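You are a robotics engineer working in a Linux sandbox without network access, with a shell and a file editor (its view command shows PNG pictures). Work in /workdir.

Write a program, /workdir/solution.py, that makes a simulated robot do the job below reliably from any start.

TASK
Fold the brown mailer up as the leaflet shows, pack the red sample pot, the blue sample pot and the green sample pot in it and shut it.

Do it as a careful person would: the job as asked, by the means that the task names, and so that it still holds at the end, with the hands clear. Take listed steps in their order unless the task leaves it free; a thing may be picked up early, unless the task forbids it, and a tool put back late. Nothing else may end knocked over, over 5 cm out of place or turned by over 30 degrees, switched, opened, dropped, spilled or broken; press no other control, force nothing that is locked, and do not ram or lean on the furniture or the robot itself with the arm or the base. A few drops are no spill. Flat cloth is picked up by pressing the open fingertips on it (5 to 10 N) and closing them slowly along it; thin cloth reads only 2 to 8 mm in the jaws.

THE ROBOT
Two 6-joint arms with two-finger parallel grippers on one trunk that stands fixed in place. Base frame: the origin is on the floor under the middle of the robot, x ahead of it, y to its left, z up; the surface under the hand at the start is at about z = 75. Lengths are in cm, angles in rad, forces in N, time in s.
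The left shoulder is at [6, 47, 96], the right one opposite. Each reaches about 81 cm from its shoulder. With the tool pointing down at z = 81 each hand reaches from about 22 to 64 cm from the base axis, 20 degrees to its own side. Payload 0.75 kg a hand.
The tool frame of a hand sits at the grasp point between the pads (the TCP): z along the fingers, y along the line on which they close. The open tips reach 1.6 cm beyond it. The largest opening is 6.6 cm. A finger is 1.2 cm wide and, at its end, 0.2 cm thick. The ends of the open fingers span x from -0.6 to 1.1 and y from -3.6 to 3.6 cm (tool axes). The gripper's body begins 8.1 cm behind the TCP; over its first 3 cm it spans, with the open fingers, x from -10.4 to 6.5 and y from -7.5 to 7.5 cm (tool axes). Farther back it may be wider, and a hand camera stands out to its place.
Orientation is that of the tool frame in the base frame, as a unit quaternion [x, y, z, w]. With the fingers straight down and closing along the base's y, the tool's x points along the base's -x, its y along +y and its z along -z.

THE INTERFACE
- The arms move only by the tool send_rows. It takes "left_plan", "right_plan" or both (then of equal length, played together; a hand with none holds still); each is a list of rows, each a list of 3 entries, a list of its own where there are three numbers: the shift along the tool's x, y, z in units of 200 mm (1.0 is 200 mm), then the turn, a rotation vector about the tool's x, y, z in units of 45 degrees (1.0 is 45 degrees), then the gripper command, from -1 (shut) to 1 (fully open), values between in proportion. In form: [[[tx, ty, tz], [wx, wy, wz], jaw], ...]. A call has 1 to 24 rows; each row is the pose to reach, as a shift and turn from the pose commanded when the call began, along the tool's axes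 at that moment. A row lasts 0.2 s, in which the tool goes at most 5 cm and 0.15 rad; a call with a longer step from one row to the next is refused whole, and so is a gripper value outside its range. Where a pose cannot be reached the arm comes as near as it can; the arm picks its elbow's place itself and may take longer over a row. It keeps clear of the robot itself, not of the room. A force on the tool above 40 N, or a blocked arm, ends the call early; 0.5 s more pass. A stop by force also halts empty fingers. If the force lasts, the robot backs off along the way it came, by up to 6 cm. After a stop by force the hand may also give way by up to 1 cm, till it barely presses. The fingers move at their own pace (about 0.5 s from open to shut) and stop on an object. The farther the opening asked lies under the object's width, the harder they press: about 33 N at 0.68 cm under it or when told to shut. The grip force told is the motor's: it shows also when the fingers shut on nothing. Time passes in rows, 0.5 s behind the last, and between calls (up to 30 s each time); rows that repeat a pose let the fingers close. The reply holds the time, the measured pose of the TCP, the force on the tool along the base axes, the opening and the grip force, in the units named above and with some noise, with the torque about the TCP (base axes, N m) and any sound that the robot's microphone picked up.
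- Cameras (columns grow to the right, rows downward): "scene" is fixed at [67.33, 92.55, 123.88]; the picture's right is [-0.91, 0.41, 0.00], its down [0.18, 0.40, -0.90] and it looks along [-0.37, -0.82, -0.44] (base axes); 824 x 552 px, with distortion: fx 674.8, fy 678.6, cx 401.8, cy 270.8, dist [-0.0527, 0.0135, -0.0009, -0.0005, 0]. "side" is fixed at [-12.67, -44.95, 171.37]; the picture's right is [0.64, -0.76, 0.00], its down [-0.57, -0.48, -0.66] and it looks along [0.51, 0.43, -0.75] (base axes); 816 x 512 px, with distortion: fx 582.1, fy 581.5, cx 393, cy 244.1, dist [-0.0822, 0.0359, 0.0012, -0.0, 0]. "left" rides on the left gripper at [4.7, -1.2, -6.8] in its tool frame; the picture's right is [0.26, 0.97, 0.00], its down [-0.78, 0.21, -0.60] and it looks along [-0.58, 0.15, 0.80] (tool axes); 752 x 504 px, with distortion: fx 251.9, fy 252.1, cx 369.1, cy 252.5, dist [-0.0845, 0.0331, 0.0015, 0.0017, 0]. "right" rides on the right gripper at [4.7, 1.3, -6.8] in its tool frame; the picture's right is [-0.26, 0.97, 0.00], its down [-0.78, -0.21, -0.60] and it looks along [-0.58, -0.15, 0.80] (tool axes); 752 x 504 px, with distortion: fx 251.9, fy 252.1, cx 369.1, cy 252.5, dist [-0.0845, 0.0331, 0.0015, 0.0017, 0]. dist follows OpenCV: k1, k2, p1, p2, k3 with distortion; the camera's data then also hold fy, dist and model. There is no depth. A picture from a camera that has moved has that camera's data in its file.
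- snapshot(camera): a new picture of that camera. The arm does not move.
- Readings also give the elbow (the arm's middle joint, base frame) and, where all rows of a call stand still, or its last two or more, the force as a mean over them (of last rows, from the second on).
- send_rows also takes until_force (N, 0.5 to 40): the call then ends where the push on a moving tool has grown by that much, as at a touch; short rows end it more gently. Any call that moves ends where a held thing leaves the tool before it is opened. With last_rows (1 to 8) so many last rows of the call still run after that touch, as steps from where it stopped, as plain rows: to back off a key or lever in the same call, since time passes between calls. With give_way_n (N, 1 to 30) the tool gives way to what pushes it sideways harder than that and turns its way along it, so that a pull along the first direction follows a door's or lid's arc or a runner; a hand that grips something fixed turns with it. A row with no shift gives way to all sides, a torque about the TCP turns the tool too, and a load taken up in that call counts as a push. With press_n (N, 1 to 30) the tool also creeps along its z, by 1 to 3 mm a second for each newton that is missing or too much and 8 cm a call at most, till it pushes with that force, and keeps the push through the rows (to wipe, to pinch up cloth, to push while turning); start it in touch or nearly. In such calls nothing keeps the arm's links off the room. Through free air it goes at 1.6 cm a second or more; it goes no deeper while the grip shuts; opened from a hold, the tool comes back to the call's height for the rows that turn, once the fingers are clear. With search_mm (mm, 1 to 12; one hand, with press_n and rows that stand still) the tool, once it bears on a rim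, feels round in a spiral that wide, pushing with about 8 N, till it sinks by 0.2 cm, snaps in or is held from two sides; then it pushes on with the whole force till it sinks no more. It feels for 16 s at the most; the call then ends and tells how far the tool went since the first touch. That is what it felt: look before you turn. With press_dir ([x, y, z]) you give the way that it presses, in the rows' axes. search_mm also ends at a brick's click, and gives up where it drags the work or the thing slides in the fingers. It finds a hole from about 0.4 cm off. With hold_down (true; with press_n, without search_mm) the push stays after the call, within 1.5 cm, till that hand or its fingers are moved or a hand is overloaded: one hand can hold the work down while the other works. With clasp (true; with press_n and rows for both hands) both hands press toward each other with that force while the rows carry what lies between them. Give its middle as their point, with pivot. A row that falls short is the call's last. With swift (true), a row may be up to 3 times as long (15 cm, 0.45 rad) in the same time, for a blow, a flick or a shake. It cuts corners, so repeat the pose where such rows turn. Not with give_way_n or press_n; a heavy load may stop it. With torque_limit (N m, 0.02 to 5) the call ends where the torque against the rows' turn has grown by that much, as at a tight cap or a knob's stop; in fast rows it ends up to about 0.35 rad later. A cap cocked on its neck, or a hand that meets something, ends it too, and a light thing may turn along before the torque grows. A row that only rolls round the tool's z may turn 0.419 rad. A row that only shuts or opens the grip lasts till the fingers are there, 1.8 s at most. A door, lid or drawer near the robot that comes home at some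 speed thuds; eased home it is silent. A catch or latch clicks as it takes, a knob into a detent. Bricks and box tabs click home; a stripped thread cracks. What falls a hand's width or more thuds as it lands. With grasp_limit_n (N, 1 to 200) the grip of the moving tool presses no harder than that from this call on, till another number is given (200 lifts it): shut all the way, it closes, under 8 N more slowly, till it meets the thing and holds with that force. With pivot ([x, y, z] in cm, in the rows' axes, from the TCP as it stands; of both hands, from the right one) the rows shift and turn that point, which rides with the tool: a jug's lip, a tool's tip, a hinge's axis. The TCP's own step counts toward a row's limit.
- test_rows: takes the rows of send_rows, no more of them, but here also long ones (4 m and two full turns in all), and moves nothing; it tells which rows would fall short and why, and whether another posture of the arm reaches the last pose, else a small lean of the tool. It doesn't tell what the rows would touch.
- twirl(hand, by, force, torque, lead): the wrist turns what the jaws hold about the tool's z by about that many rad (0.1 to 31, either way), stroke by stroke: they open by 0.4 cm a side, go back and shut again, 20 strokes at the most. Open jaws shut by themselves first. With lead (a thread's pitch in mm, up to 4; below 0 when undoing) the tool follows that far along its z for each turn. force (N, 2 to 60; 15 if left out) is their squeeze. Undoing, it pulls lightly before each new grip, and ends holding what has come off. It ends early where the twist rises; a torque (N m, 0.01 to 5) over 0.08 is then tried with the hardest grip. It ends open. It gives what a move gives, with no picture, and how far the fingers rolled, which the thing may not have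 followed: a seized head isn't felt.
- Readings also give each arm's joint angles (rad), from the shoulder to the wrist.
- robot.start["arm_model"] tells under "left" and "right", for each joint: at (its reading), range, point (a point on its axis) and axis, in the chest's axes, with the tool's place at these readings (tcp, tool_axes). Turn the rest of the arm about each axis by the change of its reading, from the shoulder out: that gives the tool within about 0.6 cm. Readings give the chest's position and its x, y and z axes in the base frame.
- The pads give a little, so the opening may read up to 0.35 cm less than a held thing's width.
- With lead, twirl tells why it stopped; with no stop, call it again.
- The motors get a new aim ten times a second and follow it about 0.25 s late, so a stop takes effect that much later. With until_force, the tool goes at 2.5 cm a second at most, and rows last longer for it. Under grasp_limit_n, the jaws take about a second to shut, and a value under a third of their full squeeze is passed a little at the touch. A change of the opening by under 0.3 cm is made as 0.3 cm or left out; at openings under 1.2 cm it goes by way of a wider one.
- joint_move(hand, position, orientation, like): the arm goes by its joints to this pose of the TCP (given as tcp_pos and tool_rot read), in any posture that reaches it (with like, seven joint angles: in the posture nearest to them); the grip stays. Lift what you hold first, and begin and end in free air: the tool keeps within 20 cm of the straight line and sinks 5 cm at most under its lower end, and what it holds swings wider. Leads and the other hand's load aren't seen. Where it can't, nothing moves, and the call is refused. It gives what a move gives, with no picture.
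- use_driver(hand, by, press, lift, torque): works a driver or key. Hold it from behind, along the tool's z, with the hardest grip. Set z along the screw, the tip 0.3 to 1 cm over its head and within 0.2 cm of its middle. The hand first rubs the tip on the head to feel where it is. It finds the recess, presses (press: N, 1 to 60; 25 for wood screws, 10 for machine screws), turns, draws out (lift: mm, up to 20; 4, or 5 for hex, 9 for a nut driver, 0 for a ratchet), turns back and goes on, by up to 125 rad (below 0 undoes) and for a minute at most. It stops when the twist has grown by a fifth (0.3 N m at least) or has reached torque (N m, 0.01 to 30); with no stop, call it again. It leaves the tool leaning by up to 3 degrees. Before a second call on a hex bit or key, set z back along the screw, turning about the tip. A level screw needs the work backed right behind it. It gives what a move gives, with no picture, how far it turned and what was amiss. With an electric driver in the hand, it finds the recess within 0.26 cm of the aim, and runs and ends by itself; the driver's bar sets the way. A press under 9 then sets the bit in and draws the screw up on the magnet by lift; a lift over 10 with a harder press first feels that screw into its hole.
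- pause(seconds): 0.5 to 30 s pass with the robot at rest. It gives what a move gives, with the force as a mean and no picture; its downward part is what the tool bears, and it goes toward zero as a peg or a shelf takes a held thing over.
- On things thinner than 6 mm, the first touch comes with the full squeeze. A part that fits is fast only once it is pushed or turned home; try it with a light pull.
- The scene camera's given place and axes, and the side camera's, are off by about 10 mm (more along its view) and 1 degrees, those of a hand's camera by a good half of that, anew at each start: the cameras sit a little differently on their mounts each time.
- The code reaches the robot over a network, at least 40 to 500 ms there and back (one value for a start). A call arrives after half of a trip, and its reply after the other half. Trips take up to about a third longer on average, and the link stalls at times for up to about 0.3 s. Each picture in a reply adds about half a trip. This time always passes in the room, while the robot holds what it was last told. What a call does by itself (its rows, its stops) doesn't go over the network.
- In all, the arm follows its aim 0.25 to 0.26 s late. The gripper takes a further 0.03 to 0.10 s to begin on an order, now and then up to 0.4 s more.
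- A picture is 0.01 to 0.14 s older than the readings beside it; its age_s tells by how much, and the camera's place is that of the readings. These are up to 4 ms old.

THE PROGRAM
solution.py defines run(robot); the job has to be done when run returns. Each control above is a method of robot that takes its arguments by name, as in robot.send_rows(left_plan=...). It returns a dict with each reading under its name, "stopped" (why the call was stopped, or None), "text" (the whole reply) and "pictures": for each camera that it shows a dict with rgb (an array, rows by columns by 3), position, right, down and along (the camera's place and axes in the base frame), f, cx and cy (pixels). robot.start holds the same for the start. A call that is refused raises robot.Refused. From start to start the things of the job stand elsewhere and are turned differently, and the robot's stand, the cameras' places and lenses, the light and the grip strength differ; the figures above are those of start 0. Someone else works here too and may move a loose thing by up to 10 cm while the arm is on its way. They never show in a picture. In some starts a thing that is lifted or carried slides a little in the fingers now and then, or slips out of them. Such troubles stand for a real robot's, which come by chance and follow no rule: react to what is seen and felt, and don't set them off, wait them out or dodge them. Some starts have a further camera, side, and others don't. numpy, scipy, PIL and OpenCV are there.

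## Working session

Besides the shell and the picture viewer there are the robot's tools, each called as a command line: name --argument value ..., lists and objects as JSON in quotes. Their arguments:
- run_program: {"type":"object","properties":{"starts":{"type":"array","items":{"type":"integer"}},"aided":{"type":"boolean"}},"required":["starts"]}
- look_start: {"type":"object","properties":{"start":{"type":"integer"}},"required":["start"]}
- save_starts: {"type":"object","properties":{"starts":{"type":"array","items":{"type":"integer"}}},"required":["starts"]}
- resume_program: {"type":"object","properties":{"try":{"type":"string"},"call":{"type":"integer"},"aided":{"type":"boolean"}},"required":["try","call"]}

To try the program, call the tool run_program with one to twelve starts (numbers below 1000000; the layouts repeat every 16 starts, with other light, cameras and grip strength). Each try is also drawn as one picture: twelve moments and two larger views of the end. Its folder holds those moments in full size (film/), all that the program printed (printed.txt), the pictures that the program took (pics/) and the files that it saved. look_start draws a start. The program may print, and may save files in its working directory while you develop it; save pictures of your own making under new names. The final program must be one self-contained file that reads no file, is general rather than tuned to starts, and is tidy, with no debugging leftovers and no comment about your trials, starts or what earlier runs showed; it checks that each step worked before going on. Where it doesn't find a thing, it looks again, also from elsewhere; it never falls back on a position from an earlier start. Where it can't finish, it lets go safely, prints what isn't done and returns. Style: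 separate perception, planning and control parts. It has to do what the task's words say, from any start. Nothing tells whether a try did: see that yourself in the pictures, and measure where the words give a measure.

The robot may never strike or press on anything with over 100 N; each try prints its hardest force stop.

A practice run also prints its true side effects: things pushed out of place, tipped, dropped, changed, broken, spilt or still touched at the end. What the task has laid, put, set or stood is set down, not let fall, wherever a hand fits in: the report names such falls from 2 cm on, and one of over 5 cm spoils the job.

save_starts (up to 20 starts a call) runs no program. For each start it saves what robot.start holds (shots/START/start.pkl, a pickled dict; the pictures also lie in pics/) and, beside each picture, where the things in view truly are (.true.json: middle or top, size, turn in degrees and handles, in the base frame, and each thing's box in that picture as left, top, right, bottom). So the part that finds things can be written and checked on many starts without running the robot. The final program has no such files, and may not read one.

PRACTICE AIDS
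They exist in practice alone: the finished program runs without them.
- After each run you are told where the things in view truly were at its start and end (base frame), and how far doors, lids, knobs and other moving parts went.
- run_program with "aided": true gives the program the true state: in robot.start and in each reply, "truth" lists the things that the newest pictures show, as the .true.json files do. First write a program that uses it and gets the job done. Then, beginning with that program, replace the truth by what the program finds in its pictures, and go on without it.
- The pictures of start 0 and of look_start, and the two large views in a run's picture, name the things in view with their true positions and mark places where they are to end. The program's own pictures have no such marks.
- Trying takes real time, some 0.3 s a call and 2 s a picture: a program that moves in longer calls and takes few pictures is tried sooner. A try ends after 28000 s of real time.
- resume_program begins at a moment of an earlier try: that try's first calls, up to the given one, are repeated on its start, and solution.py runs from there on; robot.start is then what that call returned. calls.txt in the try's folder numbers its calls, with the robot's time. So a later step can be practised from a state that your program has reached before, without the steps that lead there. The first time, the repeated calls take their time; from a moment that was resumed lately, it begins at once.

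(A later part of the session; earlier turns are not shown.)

```bash
cd /workdir && cat src/f_job.py
```

```text
# ======================================================================================
# The job
# ======================================================================================

class Job:
    PARKING = {"left": (27, 46, 99), "right": (27, -20, 101)}

    def __init__(self, robot):
        self.link = Link(robot)
        self.hands = {name: Hand(self.link, name) for name in HANDS}
        self.left, self.right = self.hands.values()
        self.room, self.holder, self.held_at, self.shapes = Room(self.hands), None, None, [{}]

    @property
    def mailer(self):
        return self.room.mailer

    def hand_on(self, side):
        return self.hands[SIDE_NAMES[side]]

    def steps(self):
        steps = [("find the mailer", self.calibrate), ("find the pots", self.find_pots)]
        steps += [(f"raise the {wall} wall", partial(self.raise_wall, end)) for end, wall in END_NAMES.items()]
        for side in (-1, 1):
            steps += [(f"fold the {ear_name(end, side)} in", partial(self.fold_ear, end, side)) for end in END_NAMES]
            steps += [(f"fold and lock the {SIDE_NAMES[side]} wall", partial(self.lock_side, side))]
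        steps += [(f"pack the {colour} pot", partial(self.pack, colour)) for colour in COLOURS]
        return steps + [("fold the tuck flap and the wings", self.fold_flaps), ("shut the lid", self.shut)]

    def attempt(self, step, tries=4):
        """Does a step, and after a trouble clears the hands, looks anew and tries again."""
        for count in range(tries):
            try:
                if count and self.room.board is not None:
                    self.look(self.left)
                    self.find_pots()
                step()
                return True
            except Trouble as trouble:
                print(f"Trouble: {trouble}.")
                self.clear_hands()
        return False

    # ---- getting about

    def travel(self, hand, q, width=OPEN):
        if abs(hand.way.width - width) > 0.05:
            hand.change(width=width, rest=2)
        for posture in self.room.route(hand, q, width):
            for leg in straight_legs(hand.arm, hand.q, posture):
                hand.jump(leg)

    def begin(self, hand, *paths):
        """Brings the hand to the start of the first of these paths for which there is room; gives that path."""
        others, best = self.room.other(hand).balls(), (None, -0.2, None)
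        for ways in paths:
            q, margin = self.room.best_posture(hand, ways, others)
            if margin > best[1]:
                best = (q, margin + 0.3, ways)
            if margin > 0.6:
                break
        q, _, ways = best
        if q is None:
            raise Trouble(f"the {hand.name} arm has no room for its path")
        self.travel(hand, q, ways[0].width)
        hand.trim()
        return ways

    def reach(self, hand, *paths):
        """Brings the hand exactly to the second way of one of these paths; gives the rest of that path."""
        ways = self.begin(hand, *paths)
        hand.follow(ways[1:2], step=1.0)
        hand.settle()
        return ways[2:]

    def park(self, hand):
        q = hand.posture(pose(leaning(0, 0), self.PARKING[hand.name]), np.array([0, 0, 2, 0, 1, 0]))
        if np.abs(q - hand.q).max() > 0.05:
            self.travel(hand, q)

    def let_go(self, hand, distance=6.0):
        """Eases off, opens the fingers and draws them straight back."""
        hand.follow([Way(hand.tip(), hand.way.width)])
        hand.change(width=max(min(hand.width() + 3.3, OPEN), hand.way.width), rest=3)
        if hand is self.holder:
            self.holder = None
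        hand.draw_back(distance)

    def clear_hands(self):
        """Sets the mailer down, lets go of it and takes both hands away, as far as that can be done."""
        if self.mailer is None:
            return
        for hand in sorted(self.hands.values(), key=lambda hand: hand is self.holder):
            if hand is self.holder:
                with suppress(Trouble):
                    self.carry(on_table(*spot_of(self.mailer.place)))
            if self.room.free_gap(hand, hand.width())(hand.joints()) < 1.5:
                try:
                    self.let_go(hand)
                except Trouble:
                    with suppress(Trouble):
                        hand.shift(6 * UP)
        self.holder, self.room.mailer = None, self.mailer.placed(on_table(*spot_of(self.mailer.place)))
        for hand in self.hands.values():
            with suppress(Trouble):
                self.park(hand)

    # ---- finding things

    def view(self, hand):
        view = self.link.view(hand.name)
        view.camera = hand.tip() @ hand.mount
        return view.hide(self.room.blinds(hand, hand.balls()))

    def view_from(self, hand, points, azimuths, leans, distances, attempt=0):
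        """A picture of the points from the nearest fit viewpoint, or from a later one on a new attempt."""
        options = self.room.viewpoints(hand, points, azimuths, leans, distances, 32)
        if not options:
            raise Trouble(f"the {hand.name} hand finds no viewpoint")
        options.sort(key=lambda q: np.abs(q - hand.q).sum())
        self.travel(hand, options[min(8 * attempt, len(options) - 1)])
        self.link.wait(0.5)
        return self.view(hand)

    def find_blank(self):
        """Finds the flat blank roughly, in any camera."""
        for camera in ("scene", *HANDS, "scene"):
            view = self.link.view(camera).hide(np.vstack([hand.balls()[FINGER_BALLS:] for hand in self.hands.values()
                                                          if hand.name != camera]))
            guess = search_mailer(view, Mailer(on_table(38, 15, 0)), span=28, turn=180, step=2.0)
            fit = fit_mailer([view], guess, camera_slack=sigmas_of(1, 2))
            if fit.match > 0.85 and fit.edges > 80:
                self.room.mailer = fit.mailer
                return
        raise Trouble("the mailer is not in sight")

    def calibrate(self):
        """Finds the cameras' mounts and the joints' offsets, with the flat blank as a target."""
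        self.find_blank()
        for hand in self.hands.values():
            mount = find_mount(self.view(hand), hand.mount, hand.width())
            self.park(hand)
            mount = find_mount(self.view(hand), hand.mount, hand.width()) if mount is None else mount
            if mount is None:
                raise Trouble(f"the {hand.name} camera does not show its fingers")
            hand.mount = mount
        shots = [shot for hand in (self.right, self.left) for shot in self.shoot_blank(hand)]
        offsets, place, misfits = fit_offsets({n: h.arm for n, h in self.hands.items()}, shots, self.mailer.place)
        if misfits.max() > 2.5:
            raise Trouble("the pictures of the blank do not agree")
        for name, hand in self.hands.items():
            hand.calibrate(offsets[name])
        self.room.mailer = Mailer(place)

    def shoot_blank(self, hand):
        target, shots = self.mailer.point(4, 0, 0), []
        azimuths = (-150, 50) if hand is self.left else (0, 130)
        options = self.room.viewpoints(hand, self.mailer.points()[::20], azimuths, (0, 50), (26, 34), 80)
        for q in telling_postures(hand, options, target, 9):
            self.travel(hand, q)
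            self.link.wait(0.5)
            camera = locate_camera(self.view(hand), self.mailer)
            if camera is not None:
                shots.append((hand.name, hand.readings(), camera @ inverse(hand.mount)))
            if len(shots) == 5:
                self.park(hand)
                return shots
        raise Trouble(f"the {hand.name} camera does not see the blank well")

    def spot_pot(self, view, colour, near, half):
        """Notes where a pot stands, if the picture shows it."""
        found = find_pot(view, colour, near, near[2], half)
        found = None if found is None else find_pot(view, colour, found, self.room.pot_top(found)[2], 4)
        if found is not None:
            self.room.pots[colour] = found
        return found is not None

    def find_pots(self):
        """Finds the pots that are not yet packed and the board that they stand on."""
        wanted = [colour for colour in COLOURS if not self.room.packed(colour)]
        if not wanted:
            return
        known = [self.room.pots[colour] for colour in wanted if colour in self.room.pots]
        target = np.mean(known, 0) if known else np.array([37.0, -12.0, TABLE + BOARD + POT_HEIGHT])
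        around, missing = at_height(14 * np.transpose(cos_sin(np.arange(0, 360, 15))), 0), set(wanted)
        for attempt in range(5):
            view = self.view_from(self.right, target + around, (-30, 110), (0, 15), (26, 34), attempt)
            seen = [colour for colour in wanted if self.spot_pot(view, colour, target, 28)]
            missing -= set(seen)
            if seen:
                target = np.mean([self.room.pots[colour] for colour in seen], 0)
                board = find_board(view, [self.room.pots[colour] for colour in seen])
                self.room.board = self.room.board if board is None else board
            if not missing and self.room.board is not None:
                for colour in seen:
                    self.spot_pot(view, colour, self.room.pots[colour], 4)
                return self.park(self.right)
        raise Trouble("the pots are not all in sight")

    def expect(self, *shapes):
        """Notes the shapes that the next look may find, the likeliest first."""
        self.shapes = list(shapes)

    def look(self, hand, azimuths=(-150, -30), leans=(10, 40)):
        """Measures where the mailer stands and how far the creases in question are folded."""
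        self.room.mailer, turn = self.mailer.folded(self.shapes[0]), heading_of(self.mailer.place)
        hinges = {name: 4 for name, angle in self.mailer.angles.items() if 15 < angle < 80 or name in END_NAMES.values()}
        hinges |= {name: 15 for shape in self.shapes for name in shape}
        for attempt in range(4):
            view = self.view_from(hand, self.mailer.points()[::20], np.add(azimuths, turn), leans, (27, 34), attempt)
            fit = recognise(view, [self.mailer.folded(shape) for shape in self.shapes], hinges,
                            HELD if self.holder else STANDING)
            if fit.match > 0.95 and fit.edges > 50:
                self.room.mailer, self.shapes = fit.mailer, [{}]
                return
        raise Trouble("the mailer does not look as it should")

    def look_from(self, side):
        self.look(self.hand_on(side), (-70 * side, -20 * side), (25, 55))

    # ---- the front and back walls

    def drag(self, goal):
        """Slides the flat blank toward a place under the left hand's open fingertips."""
        hand, places = self.left, self.room.drag_leg(goal)
        press = max(drag_presses(hand.arm, blend(places[0], places[-1], 0.5)), key=lambda press: min(
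            self.room.best_posture(hand, [Way(place @ press) for place in places])[1],
            card_gap([Way(press)], self.mailer.angles), self.room.ENOUGH))
        path = [Way(place @ press) for place in places]
        self.begin(hand, [Way(shifted(path[0].pose, 4 * UP)), *path])
        hand.shift(-3 * UP)
        hand.touch_down(1.0, 18)
        sunk = UP * (hand.way.pose[2, 3] - path[0].pose[2, 3])
        self.room.mailer = self.mailer.placed(places[-1])
        hand.follow(dragging([shifted(way.pose, sunk) for way in path], 18))
        hand.shift(hand.error() * [1, 1, 0])
        hand.let_up()

    def tow(self, goal):
        """Slides the mailer to a place by its upright lid."""
        hand, places = self.left, self.room.slide_route(goal)
        holds = [lid_hold(1, lean) for lean in (75, 65, 85)]
        ways = self.reach(hand, *([*placed(self.upright_lid(), hold), *(Way(place @ hold[-1].pose, 0.0) for place in places)]
                                  for hold in holds))
        if hand.grip() < 0.1:
            raise Trouble("the fingers missed the lid")
        self.room.mailer = self.mailer.placed(goal).folded({"back": 88})
        hand.follow([Way(shifted(way.pose, 0.3 * UP), 0.0) for way in ways], step=0.8, turn=0.04)
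        hand.settle(0.2)
        hand.shift(-0.3 * UP)
        self.let_go(hand, 8.5)

    def slide(self, goal):
        for _ in range(9):
            distance, angle = apart(self.mailer.place, goal)
            if distance < 1.0 and angle < 0.06:
                return
            (self.tow if self.mailer.angles["back"] > 60 else self.drag)(goal)
            self.look(self.left)
        raise Trouble("the mailer does not slide to its place")

    def pin(self, hold):
        ways = self.begin(self.right, placed(self.mailer.place, hold))
        self.right.follow([Way(shifted(ways[-1].pose, UP))])
        self.right.touch_down(1.0, 20)

    def lift_ear(self, end):
        """Lifts a flat left ear by its edge and holds it till it stays half up."""
        hand, outward, ear = self.left, self.mailer.direction(0, 1, 0), ear_name(end, 1)
        arc = placed(self.mailer.place, [ear_lift(end, angle) for angle in range(0, 96, 5)])
        start = shifted(arc[0].pose, 0.8 * outward)
        self.begin(hand, [Way(shifted(start, 4 * UP)), *arc])
        self.expect({ear: 50}, {ear: 25}, {ear: 0})
        hand.follow([Way(shifted(start, UP))])
        hand.touch_down(1.0, 0.5)
        hand.shift(-0.9 * outward, step=0.1, push=arc[0].push - 0.3 * UP)
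        met = hand.tip()[:3, 3] - arc[0].pose[:3, 3]
        arc = [way._replace(pose=shifted(way.pose, met)) for way in arc]
        hand.follow(arc, step=0.4)
        self.link.wait(6)
        hand.follow(eased(arc[15:9:-1]))
        hand.shift(2 * outward)
        hand.shift(6 * UP)
        self.look(hand)

    def swing_wall(self, end):
        hand, wall, ear, twin = self.left, END_NAMES[end], ear_name(end, 1), ear_name(end, -1)
        place, angles = self.mailer.place, (self.mailer.angles[wall], self.mailer.angles[ear])
        swing = self.reach(hand, placed(place, [ear_grasp(end, *angles, out=5, width=3), ear_grasp(end, *angles, width=3),
                                                *wall_swing(end, angles[0])]))
        self.expect({wall: 86, ear: 6, twin: -15}, *({wall: a, ear: e, twin: 0} for a in (0, 30, 60) for e in (10, 45)))
        if hand.grip() < 0.12:
            raise Trouble(f"the fingers missed the {ear}")
        hand.follow(swing, step=1.0, turn=0.08)
        self.link.wait(25)
        hand.follow(placed(place, [*wall_swing(end, 80)[-2::-1], ear_grasp(end, 90, 30)]), step=1.0)
        self.link.wait(3)
        hand.follow(placed(place, [ear_grasp(end, 90, 15)]))
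        hand.change(width=4, rest=3)
        hand.follow(placed(place, [ear_grasp(end, 90, 15, out=7, width=4)]))

    def raise_wall(self, end):
        """Folds the front or back wall up by its left ear, while the right hand pins the blank down."""
        wall, ear = END_NAMES[end], ear_name(end, 1)
< truncated lines 305-322 >
...s[wall] < 70:
            raise Trouble(f"the {wall} wall does not stay up")

    # ---- holding and carrying the mailer by its front wall

    def take_hold(self, hand, hold, goal):
        """Takes the front wall between the fingers, in a posture that serves at the goal too."""
        self.reach(hand, [*placed(self.mailer.place, hold), Way(goal @ hold[-1].pose, 0.0)])
        if not 0.1 < hand.grip() < 0.7:
            raise Trouble("the fingers missed the front wall")
        self.holder = hand

    def carry(self, goal):
        """Takes the held mailer to a place, just clear of the table."""
        hand = self.holder
        grip = inverse(self.mailer.place) @ hand.way.pose
        grip[:3, :3] = fingers_along(grip[:3, 2] * [0, 1, 1], grip[:3, 1] * [1, 0, 0])
        places = [shifted(place, 0.7 * UP) for place in (self.mailer.place, *self.room.slide_route(goal), goal)]
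        hand.follow([Way(place @ grip, 0.0) for place in places], step=1.2, turn=0.06)
        hand.settle(0.2)
        hand.shift(-0.8 * UP, step=0.3)
        hand.settle(0.35)
        self.room.mailer, self.held_at = self.mailer.placed(goal), goal
        if hand.width() < 0.1:
            self.holder = None
            raise Trouble("the mailer slipped out of the fingers")

    def move_to(self, spot, side):
        """Sets the mailer down at a spot, with the hand that holds it or else the one on this side."""
        if not self.holder:
            self.take_hold(self.hand_on(side), wall_hold(side, 0.8, 40, 180), spot)
        self.carry(spot)
        self.let_go(self.holder)

    def hold_at(self, side, hold, goal, bent):
        """Has the other hand hold the mailer at a place for work on this side."""
        hand, worker = self.hand_on(-side), self.hand_on(side)
        if self.holder or self.room.best_posture(hand, placed(self.mailer.place, hold))[1] < 0.3:
            self.move_to(on_table(*spot_of(goal)), side)
            self.room.mailer = self.mailer.folded(lying_flat(self.mailer.angles))
        self.park(worker)
        self.take_hold(hand, hold, goal)
        self.carry(goal)
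        self.room.mailer = self.mailer.folded(bent)
        self.check_hold(side)

    def check_hold(self, side):
        """Looks at the held mailer from this side, and puts it right where it has slid in the fingers."""
        for _ in range(3):
            self.look_from(side)
            distance, angle = apart(self.mailer.place, self.held_at)
            if distance < 1.2 and angle < 0.07:
                return
            self.carry(self.held_at)
        raise Trouble("the mailer does not follow the hand that holds it")

    # ---- the side walls

    def tip_up(self, side):
        """Raises this side of the mailer off the table, so that the hand there gets at its ears and under its strip."""
        if self.holder is self.hand_on(-side) and self.mailer.direction(0, side, 0)[2] > 0.12:
            return
        shape, (tilt, bent) = self.mailer.angles, tipping(side, self.mailer.angles)
        paths = [ear_fold(end, side, shape[wall]) for end, wall in END_NAMES.items()]
        work = Work(self.hand_on(-side), balanced_holds(-side, tilt), self.hand_on(side), [*paths, strip_raise(side)])
        place, hold = self.room.choose_place((37, 17, 0), shape | bent, work, tilt)
        self.hold_at(side, placed(tilt, hold[:-1]), place, bent)

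    @staticmethod
    def pinch_flap(hand, ways, width):
        """Pushes a flap over and pinches it toward its panel."""
        hand.follow(ways, step=0.4)
        hand.follow([Way(ways[-1].pose, width)], rest=5)

    @staticmethod
    def leave_flap(hand, ways):
        hand.follow(eased(ways[-1:]), rest=2)
        hand.follow(eased(ways[-2:-5:-1]), step=0.5)
        hand.draw_back(5)

    def fold_ear(self, end, side):
        hand, wall, ear = self.hand_on(side), END_NAMES[end], ear_name(end, side)
        self.tip_up(side)
        ways = self.reach(hand, *(placed(self.mailer.place, ear_fold(end, side, self.mailer.angles[wall], lean))
                                  for lean in (64, 60)))
        self.room.mailer = self.mailer.folded({wall: 88})
        self.expect({ear: 92}, {ear: 25})
        self.pinch_flap(hand, ways, 1.2)
        self.link.wait(8)
        self.leave_flap(hand, ways)
        self.check_hold(side)
        if self.mailer.angles[ear] < 70:
            raise Trouble(f"the {ear} does not stay folded")

    def raise_strip(self, side):
        hand = self.hand_on(side)
        self.tip_up(side)
        ways = self.reach(hand, *(placed(self.mailer.place, strip_raise(side, lean)) for lean in (70, 66, 74)))
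        self.expect(*(strip_shape(side, *angles) for angles in ((53, 80), (25, 35), (0, 0))))
        hand.follow(ways, step=1.0)
        self.link.wait(10)
        hand.follow(eased(ways[-2:2:-1]), step=1.0)
        hand.shift(self.mailer.direction(0, 4 * side, 1))
        self.look_from(side)

    def lower_side(self, side):
        """Sets this side down on the table; the right wall leans toward its hand, which is at the end of its reach."""
        shape = self.mailer.angles | lying_flat(self.mailer.angles)
        work = Work(self.hand_on(-side), aside_holds(-side), self.hand_on(side), [strip_roll(side)])
        tilt = turn_about(np.array([0, -STRIP_HINGE, 0]), [1, 0, 0], 9 if side < 0 else 0)
        place, hold = self.room.choose_place((35, 16, 10) if side < 0 else (38, 16, 0), shape, work, tilt)
        self.hold_at(side, hold, place, {})

    def latched(self, side):
        """Whether both tabs of this wall have clicked home; the right wall is the first."""
        return self.link.clicks >= (4 if side > 0 else 2)

    def roll_strip(self, side):
        """Rolls the raised strip over, lets its top yield, and draws the inner wall down into its slots."""
        hand = self.hand_on(side)
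        ways = self.reach(hand, placed(self.mailer.place, strip_roll(side, *self.mailer.strip(side))))
        self.expect(*(strip_shape(side, *angles) for angles in ((90, 270), (52, 152), (53, 80))))
        hand.follow(ways[:-3], step=0.25)
        self.link.wait(12)
        hand.follow(ways[-3:], step=0.4)
        if hand.width() > 1.4:
            hand.follow([Way(hand.tip(), 0.0, 4 * UP)], rest=5)
        try:
            hand.squeeze(8)
            for force in (12, 15):
                if not self.latched(side) and apply(inverse(self.mailer.place), hand.tip()[:3, 3])[2] > 1.6:
                    hand.follow([Way(hand.tip(), 0.0, -force * UP)], rest=6)
            hand.follow([Way(hand.tip(), 0.0, -3 * UP)])
        finally:
            hand.squeeze(200, 3.0)
        self.let_go(hand)
        self.look_from(side)

    def press_strip(self, side):
        hand = self.hand_on(side)
        self.reach(hand, *(placed(self.mailer.place, ways) for ways in strip_presses(side)))
        hand.touch_down(1.0, 12)
        for force in (16, 22, 26):
            if not self.latched(side):
                hand.change(push=-force * UP, rest=8)
        hand.let_up()

    def lock_side(self, side):
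        """Folds the outer wall up and rolls the inner wall over the ears into its slots."""
        if self.mailer.strip(side)[0] < 35:
            self.raise_strip(side)
        if self.mailer.strip(side)[0] < 35:
            raise Trouble(f"the {SIDE_NAMES[side]} wall does not stay up")
        self.lower_side(side)
        if not self.mailer.rolled(side):
            self.roll_strip(side)
        if not self.mailer.rolled(side):
            raise Trouble(f"the {SIDE_NAMES[side]} wall does not stay rolled in")
        self.room.mailer = self.mailer.folded(strip_shape(side, 90, 270))
        if not self.latched(side):
            self.press_strip(side)
        if not self.latched(side):
            print(f"The {SIDE_NAMES[side]} wall stands, but its tabs were not heard to click.")

    # ---- the pots

    def make_room(self):
        """Leaves the tray standing free where the hands have room to pack and shut it."""
        unheld = [setting_down(pot_release(colour)) for colour in COLOURS]
        work = Work(self.right, [wing_fold(-1)], self.left, [tuck_roll(), wing_fold(1)],
                    [*unheld, shutting(tray_shape() | {"tuck": 72})])
        liked = (37, max(17, self.room.board[:, 1].max() + 17), 5)
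        place, _ = self.room.without(*COLOURS).choose_place(liked, self.mailer.angles, work)
        if self.holder or max(apart(place, self.mailer.place)) > 0.03:
            inside = {colour: apply(inverse(self.mailer.place), self.room.pots.pop(colour))
                      for colour in COLOURS if self.room.packed(colour)}
            self.move_to(place, 1)
            self.park(self.right)
            self.look(self.left)
            self.room.pots |= {colour: self.mailer.point(*pot) for colour, pot in inside.items()}

    def take_pot(self, hand, colour, ways):
        """Looks at the pot from just above it and takes it; False if it stands elsewhere by now."""
        planned = self.room.pots[colour]
        self.travel(hand, self.room.without(colour).best_posture(hand, ways)[0], POT_OPENING)
        hand.trim()
        hand.settle()
        if not self.spot_pot(self.view(hand), colour, planned, 14):
            raise Trouble(f"the {colour} pot is not where it was")
        moved = self.room.pots[colour] - planned
        if np.linalg.norm(moved) > 1.2:
            return False
        hand.follow([Way(shifted(way.pose, moved), way.width) for way in ways[:2]], step=1.0)
        hand.settle()
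        if not 3.2 < hand.grip() < 4.2:
            raise Trouble(f"the fingers missed the {colour} pot")
        return True

    def put_pot(self, hand, colour, release, rise):
        """Carries the held pot over and sets it down; where that fails, puts it back."""
        trail = [hand.way.pose, shifted(hand.way.pose, rise * UP)]
        del self.room.pots[colour]
        try:
            hand.follow([Way(trail[-1], 0.0)], step=1.0)
            route = self.room.pot_route(hand, release)
            hand.follow([Way(T, 0.0) for T in route], step=1.6, turn=0.08)
            trail += route
            if hand.width() < 3.2:
                raise Trouble(f"the {colour} pot slipped out of the fingers")
            hand.settle()
            if hand is self.left and not self.mailer_stays(hand):
                raise Trouble("the mailer has been moved")
            hand.follow([Way(shifted(release, UP), 0.0)], step=1.0)
            hand.settle()
        except Trouble:
            hand.follow([Way(T, 0.0) for T in trail[::-1]], step=1.2, turn=0.08)
            raise
        else:
            hand.shift(-1.15 * UP, step=0.25)
        finally:
            self.room.pots[colour] = self.room.pot_top(hand.tip()[:3, 3])
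            hand.change(width=POT_LOOSE, rest=3)
            hand.shift(7 * UP, step=1.0)

    def mailer_stays(self, hand):
        """Whether the mailer, seen past a held pot, is still where it was."""
        fit = fit_mailer([self.view(hand).hide(np.array([[*hand.tip()[:3, 3], 3.0]]))], self.mailer)
        return fit.match > 0.85 and apart(fit.mailer.place, self.mailer.place)[0] < 0.8

    def pack(self, colour):
        """The left hand packs the pot; one that it cannot reach is first set nearer by the right hand."""
        self.make_room()
        for _ in range(5):
            if self.room.packed(colour):
                return
            hand, ways = self.room.choose_transfer(colour)
            self.park(self.room.other(hand))
            if self.take_pot(hand, colour, ways):
                self.put_pot(hand, colour, ways[-1].pose, 8.0 if hand is self.left else 1.8)
                if not self.spot_pot(self.view(hand), colour, self.room.pots[colour], 8):
                    raise Trouble(f"the {colour} pot is not where it was set down")
        raise Trouble(f"the {colour} pot does not get into the mailer")

    # ---- the lid

    def upright_lid(self):
        return self.mailer.carrying("lid", {"back": 90, "lid": 0})

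    def roll_tuck(self):
        hand = self.left
        ways = self.reach(hand, *(placed(self.upright_lid(), tuck_roll(lean)) for lean in (84, 76, 92)))
        if hand.grip() < 0.1:
            raise Trouble("the fingers missed the tuck flap")
        hand.follow(ways[:-4], step=1.0)
        self.link.wait(10)
        hand.follow(ways[-4:-1], step=1.0)
        self.let_go(hand, 4)
        self.room.mailer = self.mailer.folded({"tuck": 72})

    def fold_wing(self, side):
        """Pinches a wing against the lid and presses the mailer down by it; gives the way back."""
        hand = self.hand_on(side)
        ways = self.reach(hand, *(placed(self.upright_lid(), wing_fold(side, lean)) for lean in (72, 64, 80)))
        self.room.mailer = self.mailer.folded({part_name(side, "wing"): 100})
        self.pinch_flap(hand, ways, 0.9)
        hand.change(push=-8 * UP)
        return ways

    def fold_flaps(self):
        """Folds the tuck flap and the wings; one hand always holds the lid for the other."""
        self.make_room()
        self.expect({"lid": 0})
        self.look(self.left)
        wings, angles = [part_name(side, "wing") for side in SIDE_NAMES], self.mailer.angles
        self.expect(*({"lid": 0, "tuck": tuck, wings[0]: left, wings[1]: right}
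                      for tuck in (72, 0) for left in (100, 0) for right in (100, 0)))
        if angles[wings[1]] > 30:
            self.fold_wing(-1)
        else:
            self.reach(self.right, *(placed(self.upright_lid(), lid_hold(-1, lean)) for lean in (75, 65)))
            if self.right.grip() < 0.1:
                raise Trouble("the fingers missed the lid")
            self.right.change(push=-8 * UP)
        if angles["tuck"] < 55:
            self.roll_tuck()
        left_way = self.fold_wing(1)
        self.let_go(self.right, 9)
        right_way = self.fold_wing(-1)
        self.link.wait(10)
        self.leave_flap(self.left, left_way)
        self.leave_flap(self.right, right_way)
        self.park(self.right)
        self.look_from(1)
        if self.mailer.angles["tuck"] < 55 or min(self.mailer.angles[wing] for wing in wings) < 80:
            raise Trouble("the lid's flaps do not stay folded")

    def shut(self):
        hand, angles = self.left, self.mailer.angles
        ways = self.reach(hand, placed(self.mailer.place, shutting(angles)))
        self.expect(*({"back": 90, "lid": lid, "tuck": tuck} for lid, tuck in ((90, 90), (70, 95), (45, 72), (20, 72))))
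        hand.follow(ways, step=0.5, turn=0.06)
        self.link.wait(25)
        hand.let_up()
        self.look_from(1)
        if self.mailer.angles["lid"] < 82:
            raise Trouble("the lid does not stay shut")
        self.park(hand)


def run(robot):
    job = Job(robot)
    steps = job.steps()
    for index, (_, step) in enumerate(steps):
        if not job.attempt(step):
            print("Not done: " + "; ".join(name for name, _ in steps[index:]) + ".")
            return
    print("The mailer is folded, packed and shut.")
```

```bash
cd /workdir && cat src/e_move.py && cat dev/harness.py
```

```text
# ======================================================================================
# Control
# ======================================================================================

class Refusal(Trouble):
    """The robot did not take an order."""


class Link:
    """The robot, with its newest readings and the number of clicks that it has heard."""
    clicks = 0

    def __init__(self, robot):
        self.robot, self.reply = robot, robot.start

    def call(self, control, **arguments):
        try:
            self.reply = getattr(self.robot, control)(**arguments)
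        except self.robot.Refused as refusal:
            raise Refusal(f"{control} was refused: {refusal}") from refusal
        self.clicks += "".join(re.findall("heard: .*", self.reply["text"])).count("click")
        return self.reply

    def wait(self, seconds):
        self.call("pause", seconds=seconds)

    def view(self, camera):
        return View(self.robot.snapshot(camera=camera)["pictures"][camera])


class Hand:
    """Leads one soft arm along true tip poses, making up for its joints' offsets, sag, friction and give."""
    STIFFNESS = np.array([43, 265, 227, 10, 37, 10.4]) * 100
    PLAY = np.array([2.5, 16, 6.5, 2.5, 3, 2.5]) * 1e-3
    SAG = np.array([0, -0.021, -0.007, 0, 0, 0])

    def __init__(self, link, name):
        self.link, self.name, self.arm = link, name, Arm(link.reply, name)
        self.offsets, self.bias, self.drift = np.zeros(6), np.zeros(6), np.zeros(6)
        self.mount = inverse(self.tip()) @ View(link.reply["pictures"][name]).camera
        self.way = Way(self.tip(), self.width())
        self.restart()

    def read(self, key):
        return self.link.reply[f"{self.name}_{key}"]

    def readings(self):
        return np.array(self.read("joint angles"))[JOINTS]

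    def joints(self):
        return self.readings() + self.offsets

    def tip(self):
        return self.arm.forward(self.joints())

    def width(self):
        return self.read("grip_width")

    def balls(self):
        return self.arm.balls(self.joints(), self.width())

    def within_limits(self, q):
        return self.arm.room(q - self.offsets)

    def posture(self, T, near):
        options = [q for q in self.arm.postures(T) if self.within_limits(q) > 0.02]
        return min(options, key=lambda q: np.abs(q - near).sum(), default=None)

    def restart(self):
        """Takes the measured pose as the commanded one, as the robot does after a stop."""
        self.q = self.loaded = self.joints()
        self.motors, self.way = self.readings(), Way(self.tip(), self.way.width)

    def calibrate(self, offsets):
        change, self.offsets = offsets - self.offsets, offsets
        self.q, self.loaded = self.q + change, self.loaded + change
        self.way = self.way._replace(pose=self.arm.forward(self.q))

    def aim(self, way):
        """Advances to a way; gives the motor angles that bring the tip there with its push."""
        q = self.posture(way.pose, self.q)
        if q is None or np.abs(q - self.q).max() > 0.7:
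            raise Trouble(f"the {self.name} arm cannot follow its path")
        T, points, axes = self.arm.chain(q)
        loaded = q + np.cross(axes, T[:3, 3] - points) @ way.push / self.STIFFNESS
        self.drift = np.clip(self.drift + (loaded - self.loaded) / 0.002, -1, 1)
        self.q, self.loaded, self.way = q, loaded, way
        return loaded - self.offsets + self.bias + self.PLAY * self.drift

    def tool(self, motors):
        return self.arm.forward(motors) @ inverse(TIP)

    def targets(self, ways):
        """Advances along the ways; gives the motor angles and the opening for each."""
        state = (self.q, self.loaded, self.way, self.drift)
        try:
            return [(self.aim(way), way.width) for way in ways]
        except Trouble:
            self.q, self.loaded, self.way, self.drift = state
            raise

    def row(self, motors, width):
        step = inverse(self.tool(self.motors)) @ self.tool(motors)
        return [(step[:3, 3] / 20).tolist(), (rot_log(step[:3, :3]) / (np.pi / 4)).tolist(),
                float(np.clip(2 * width / OPEN - 1, -1, 1))]

    def play(self, ways, **options):
        """Goes through the ways, about one a row, and goes on where a flap springs out of the fingers."""
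        rows, last = [], self.motors
        for motors, width in self.targets(ways):
            count = int(np.max(np.divide(apart(self.tool(last), self.tool(motors)), (4.0, 0.12)))) + 1
            rows += [(last + (motors - last) * (i + 1) / count, width) for i in range(count)]
            last = motors
        while rows:
            call = rows[:24]
            reply = self.link.call("send_rows", **{f"{self.name}_plan": [self.row(*row) for row in call]}, **options)
            if sprung := re.search(r"row (\d+).*left the tool", reply["stopped"] or ""):
                self.motors, rows = self.readings(), rows[int(sprung[1]):] or rows[-1:]
            elif reply["stopped"] or "now the measured one" in reply["text"]:
                self.way = self.way._replace(width=call[-1][1])
                self.restart()
                raise Trouble(f"a move was stopped: {reply['stopped']}")
            elif short := re.search(r"out of reach.*?row (\d+)", reply["text"]):
                reached = [(self.motors, self.width()), *call][int(short[1]) - 1:][:2]
                self.way = self.way._replace(width=reached[1][1])
                self.restart()
                self.motors = (reached[0][0] + reached[1][0]) / 2
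                raise Trouble(f"the {self.name} arm fell short of its path")
            else:
                self.motors, rows = call[-1][0], rows[24:]

    def follow(self, ways, step=1.5, turn=0.09, rest=1):
        self.play(subdivide(self.way, ways, step, turn) + ways[-1:] * rest)

    def change(self, rest=1, **changes):
        self.follow([self.way._replace(**changes)], rest=rest)

    def shift(self, shift, step=1.5, **changes):
        self.follow([self.way._replace(pose=shifted(self.way.pose, shift), **changes)], step)

    def draw_back(self, distance):
        """Draws the fingers straight back by this distance, or as far as the arm can."""
        shifts = np.outer(np.linspace(-distance, 0, 7), self.way.pose[:3, 2])
        self.shift(next((shift for shift in shifts if self.posture(shifted(self.way.pose, shift), self.q) is not None), 0))

    def jump(self, q):
        """Goes to a posture by the joints; where the robot finds no way, by rows along the joints' line."""
        drift = np.sign(q - self.q)
        motors = np.clip(q - self.offsets + self.SAG + self.PLAY * drift, *(self.arm.limits + [0.02, -0.02]).T)
        T = self.tool(motors)
        try:
            self.link.call("joint_move", hand=self.name, position=T[:3, 3].tolist(),
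                           orientation=Rotation.from_matrix(T[:3, :3]).as_quat().tolist(),
                           like=np.insert(motors, 2, 0.0).tolist())
            self.q, self.loaded, self.motors, self.way = q, q, motors, Way(self.arm.forward(q), self.way.width)
            self.bias, self.drift = self.SAG.copy(), drift
        except Refusal:
            line = np.linspace(self.q, q, int(np.abs(q - self.q).max() / 0.08) + 2)[1:]
            self.bias = self.SAG.copy()
            self.play([Way(self.arm.forward(p), self.way.width) for p in (*line, q, q)])
        if self.link.reply["stopped"] or np.abs(self.joints() - q).max() > 0.15:
            self.restart()
            raise Trouble(f"the {self.name} arm did not get to its posture")

    def error(self):
        return self.way.pose[:3, 3] - self.tip()[:3, 3]

    def trim(self):
        """Learns, in free air, how far the joints rest from their aims."""
        self.bias = self.bias + self.q - self.joints()

    def settle(self, tolerance=0.12):
        """Brings the tip onto its aim, in free air."""
        for _ in range(3):
            if np.linalg.norm(self.error()) < tolerance:
                break
            miss = self.q - self.joints()
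            self.drift = np.where(np.abs(miss) > 0.002, 0.8 * np.sign(miss), self.drift)
            self.trim()
            self.change(rest=2)

    def felt(self):
        """The force that the tip gives, from how far the joints are held off their motors."""
        T, points, axes = self.arm.chain(self.joints())
        torques = self.STIFFNESS * (self.motors - self.readings() - self.PLAY * self.drift - self.bias)
        trust = 1 / (0.7 * self.STIFFNESS * self.PLAY + 4)
        return np.linalg.lstsq(np.cross(axes, T[:3, 3] - points) * trust[:, None], torques * trust, rcond=None)[0]

    def touch_down(self, drop, force):
        """Sinks by about drop till the tips meet something, then presses with this force."""
        self.trim()
        self.shift(-UP * (drop + 0.3), step=0.3)
        for _ in range(4):
            if self.error()[2] < -0.25:
                return self.shift(-UP * self.error()[2], push=-UP * force)
            self.shift(-UP * 0.35)
        raise Trouble(f"the {self.name} hand found nothing to press on")

    def let_up(self):
        """Takes pressing fingertips off without dragging the work."""
        self.follow([Way(self.tip(), self.way.width, self.way.push)])
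        self.change(push=np.zeros(3))
        self.shift(5 * UP)

    def grip(self):
        """Shuts the fingers; gives the thickness between them."""
        self.change(width=0.0, rest=4)
        return self.width()

    def squeeze(self, force, width=0.0):
        """Moves the fingers to this opening, and from now on presses them together no harder than this."""
        self.play([self.way._replace(width=width)] * 6, grasp_limit_n=force)
"""runs stages of the job with logging; saves a state after each for resuming"""
import sys,traceback
sys.path.insert(0,'/workdir/dev')
from dv import *
import job
TRUE={'front':'front wall','back':'back wall','lid':'lid','tuck':'tuck flap'}
for w in HANDS: TRUE.update({w+' back ear':w+' back ear',w+' front ear':w+' front ear',w+' wing':w+' lid wing',w+' outer':w+' outer wall',w+' top':w+' wall top',w+' inner':w+' inner wall'})
def short(k): return ''.join(x[0] for x in k.split()) if ' ' in k else k
def angs(A): return ' '.join(f'{short(k)}={v:.0f}' for k,v in A.items() if abs(v)>1.4)
class Spy:
    def __init__(s,robot): s.r=robot; s.start=robot.start; s.Refused=robot.Refused; s.n=0; s.truth={}; s.t=0
    def __getattr__(s,name):
        def f(**kw):
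            try: r=getattr(s.r,name)(**kw)
            except s.Refused as e:
                print('  REFUSED',name,str(e)[:80],*( [kw['hand'],G['job'].hands[kw['hand']].readings(),np.array(kw['like'])[JOINTS],'other',G['job'].room.other(G['job'].hands[kw['hand']]).readings()] if name=='joint_move' else [])); raise
            s.n+=1; s.t=r.get('time_s',s.t)
            for t in r.get('truth') or []: s.truth[t['name'].replace('brown mailer ','')]=t
            if name!='snapshot':
                extra=[l for l in r['text'].split('\n') if l and not l.startswith(('left_','right_','chest','time_s','left joints','right joints','stopped','stops so far'))]
                if extra or r['stopped']: print(f'  [{s.n}] {name}',r['stopped'],[e[:150] for e in extra])
            return r
        return f
G=dict(pic=0,verbose=False)
def tru():
    s=G['spy']; t=s.truth.get('brown mailer')
    if not t: return ''
    return f"TRUE {t['centre']} {t['yaw']+90} tilt{t['tilt']} "+angs({k:s.truth[v]['now'] for k,v in TRUE.items() if v in s.truth and 'now' in s.truth[v]})
def save(v,m,cam=None,tag=''):
    G['pic']+=1; cv2.imwrite(f"o{G['pic']:03d}.jpg",cv2.putText(draw(v,m,cam),f"{G['pic']} {tag}",(5,20),0,0.7,(255,255,0),2)[...,::-1])
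def say(hand,tag=''):
    j=G['job']; M=j.mailer.place; R=M[:3,:3].T
    print(f"  [{G['spy'].n}] {tag} {hand.name[0]} tip",apply(inverse(M),hand.tip()[:3,3]).round(1),'err',(R@hand.error()).round(1),'felt',(R@hand.felt()).round(0),'w',hand.width())
def snap(*cams):
    j=G['job']
    for c in cams:
        v=j.view(j.hands[c]) if c in HANDS else j.link.view(c); save(v,j.mailer,tag=c)
    print('  ',tru())
def wrap(owner,name,after):
    f=getattr(owner,name)
    def g(*a,**k):
        r=f(*a,**k); after(r,*a,**k); return r
    setattr(owner,name,g)
def after_fit(f,views,guess,*a,**k):
    if sys._getframe(2).f_code.co_name not in ('find_blank','mailer_stays','locate_camera') and not G.get('allfits'): return
    if k.get('camera_slack') is LOOSE_CAMERA:
        if f.match<=0.96 or f.edges<=110: print(f'  poor shot {f.match:.2f} {f.edges}'); save(views[0],f.mailer,f.cameras[0],'shot')
        return
    for v,c in zip(views,f.cameras): save(v,f.mailer,c)
    pickle.dump((views,guess,a,k),open(f"fit{G['pic']:03d}.pkl",'wb')) if G.get('keep') else None
    print(f"  [{G['spy'].n}] fit#{G['pic']} m={f.match:.2f} e={f.edges}",xyh(f.mailer.place).round(1),angs(f.mailer.angles),'|',tru())
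def after_look(f,view,*a):
    save(view,f.mailer,f.cameras[0]); pickle.dump((view,a),open(f"look{G['pic']:03d}.pkl",'wb')) if G.get('keep') else None
    print(f"  [{G['spy'].n}] look#{G['pic']} m={f.match:.2f} e={f.edges}",xyh(f.mailer.place).round(1),'z%.1f'%(f.mailer.place[2,3]+0.15),'tilt',tilt(f.mailer.place),angs(f.mailer.angles),'|',tru())
def instrument():
    wrap(job,'fit_mailer',after_fit)
    wrap(job,'recognise',after_look)
    wrap(job,'fit_offsets',lambda r,*a: print('  offsets',*[np.degrees(o).round(1) for o in r[0].values()],xyh(r[1]),'misfit %.1f'%r[2].max(),'|',tru()))
    wrap(job.Room,'choose_place',lambda r,*a: print('  place',xyh(r[0])))
    wrap(job.Hand,'follow',lambda r,h,*a,**k: say(h,sys._getframe(2).f_code.co_name[:9]) if G['verbose'] else None)
    wrap(job.Hand,'grip',lambda r,h: say(h,'grip F=%.0f'%h.read('grip_force')))
def go(robot,stages,state=None,verbose=False,keep=False):
    sys.stdout=open('log.txt','w',buffering=1); spy=G['spy']=Spy(robot); G['verbose']=verbose; G['keep']=keep; instrument()
    if state:
        j,spy.n,spy.truth=pickle.load(open(state,'rb')); j.link.robot=spy; j.link.reply=robot.start
    else: j=Job(spy)
    G['job']=j
    for i,st in enumerate(stages):
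        t0=time.process_time()
        try: exec(st,dict(globals(),j=j,L=j.left,R=j.right)) if isinstance(st,str) else st(j)
        except Exception as e:
            tb=traceback.extract_tb(e.__traceback__); print('FAILED',st,repr(e),[f'{t.name}:{t.lineno}' for t in tb[2:]])
            j.link.robot=None; pickle.dump((j,spy.n,spy.truth),open('fail.pkl','wb')); j.link.robot=spy
            try: snap('scene')
            except Exception: pass
            return
        j.link.wait(0.5); j.link.robot=None; rep=j.link.reply; pickle.dump((j,spy.n,spy.truth),open(f's{spy.n}.pkl','wb')); j.link.robot=spy
        print(f'== {st if isinstance(st,str) else st.__name__} done: call {spy.n} t={spy.t:.0f} cpu={time.process_time()-t0:.0f}')
def tilt(T): return np.degrees(np.arcsin([T[2,0],T[2,1]])).round(1)
def hs(h): print('   hand rot err',np.degrees(G['job'].mailer.place[:3,:3].T@difference(h.way.pose,h.tip())[3:]).round(1),'fit tilt',tilt(G['job'].mailer.place),'z %.1f'%G['job'].mailer.place[2,3],'w',h.width(),h.read('grip_force'))
def steps(first=0,last=99,tries=1):
    """the job's steps as stages"""
    def stage(i):
        def f(j):
            name,step=j.steps()[i]
            if tries==1: step()
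            elif not j.attempt(step,tries): raise Trouble('gave up')
        f.__name__=f'step{i}'; return f
    return [stage(i) for i in range(first,min(last+1,15))]
wrap(job.Job,'leave_flap',lambda r,*a: None) if 0 else None
def before(owner,name,f0):
    f=getattr(owner,name)
    def g(*a,**k):
        f0(*a,**k); return f(*a,**k)
    setattr(owner,name,g)
def peek(j,h,*a):
    if G['verbose']: hs(h); snap('scene')
before(job.Job,'let_go',peek)
before(job.Hand,'let_up',lambda h: peek(None,h))
def watch(hand,ways,cams,every=2,**k):
    """follows a path in pieces, with pictures"""
    for i in range(0,len(ways),every): hand.follow(ways[i:i+every],**k); say(hand,f'w{i}'); snap(*cams)
_leave=job.Job.leave_flap
def leave_flap(h,ways):
    say(h,'pinched F=%.1f'%h.read('grip_force')); snap(h.name) if G['verbose'] else None
    _leave(h,ways)
job.Job.leave_flap=staticmethod(leave_flap)
def lock_test(j,side):
    h=j.hand_on(side); snap(h.name); say(h,'before')
    h.squeeze(8); say(h,'sq F=%.1f'%h.read('grip_force')); snap(h.name)
    for f in (8,14,20,26):
        h.change(push=-f*UP,rest=3); say(h,f'push{f} F=%.1f'%h.read('grip_force')); snap(h.name)
    h.squeeze(200); say(h,'full F=%.1f'%h.read('grip_force')); snap(h.name)
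    h.change(push=np.zeros(3)); j.let_go(h); j.look_from(side)
def tail(side):
    def f(j):
        j.roll_strip(side); assert j.mailer.rolled(side); j.room.mailer=j.mailer.folded(strip_shape(side,90,270))
        if not j.latched(side): j.press_strip(side); snap(j.hand_on(side).name)
    f.__name__=f'tail{side}'; return f
def loud(j): G['verbose']=True
def calm(j): G['verbose']=False
def log(h,tag):
    say(h,tag+' F=%.1f %s'%(h.read('grip_force'),h.read('contact_force'))); j=G['job']; save(j.view(h),j.mailer,tag=tag); T=G['spy'].truth
    print('       ',[T[k]['now'] for k in ('back wall',h.name+' back ear',h.name+' outer wall',h.name+' wall top',h.name+' inner wall')])
_trim=job.Hand.trim
def trim(h):
    if sys._getframe(1).f_code.co_name=='settle': open('settle.txt','a').write(repr((G['spy'].n,h.name,h.q.tolist(),(h.q-h.joints()).tolist(),h.drift.tolist(),h.motors.tolist(),h.readings().tolist()))+'\n')
    _trim(h)
job.Hand.trim=trim
_settle=job.Hand.settle
def settle(h,tol=0.12):
    e0=h.error(); n=G['spy'].n; v=G['verbose']; G['verbose']=False; _settle(h,tol); G['verbose']=v; who=sys._getframe(1).f_code.co_name
    open('settle.txt','a').write(repr((-G['spy'].n,h.name,h.q.tolist(),(h.q-h.joints()).tolist(),h.drift.tolist(),h.motors.tolist(),h.readings().tolist()))+'\n')
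    if np.linalg.norm(h.error())>0.4: print(f'  [{n}] settle {who} {e0.round(1)} -> {h.error().round(1)} in {G["spy"].n-n}')
job.Hand.settle=settle
```

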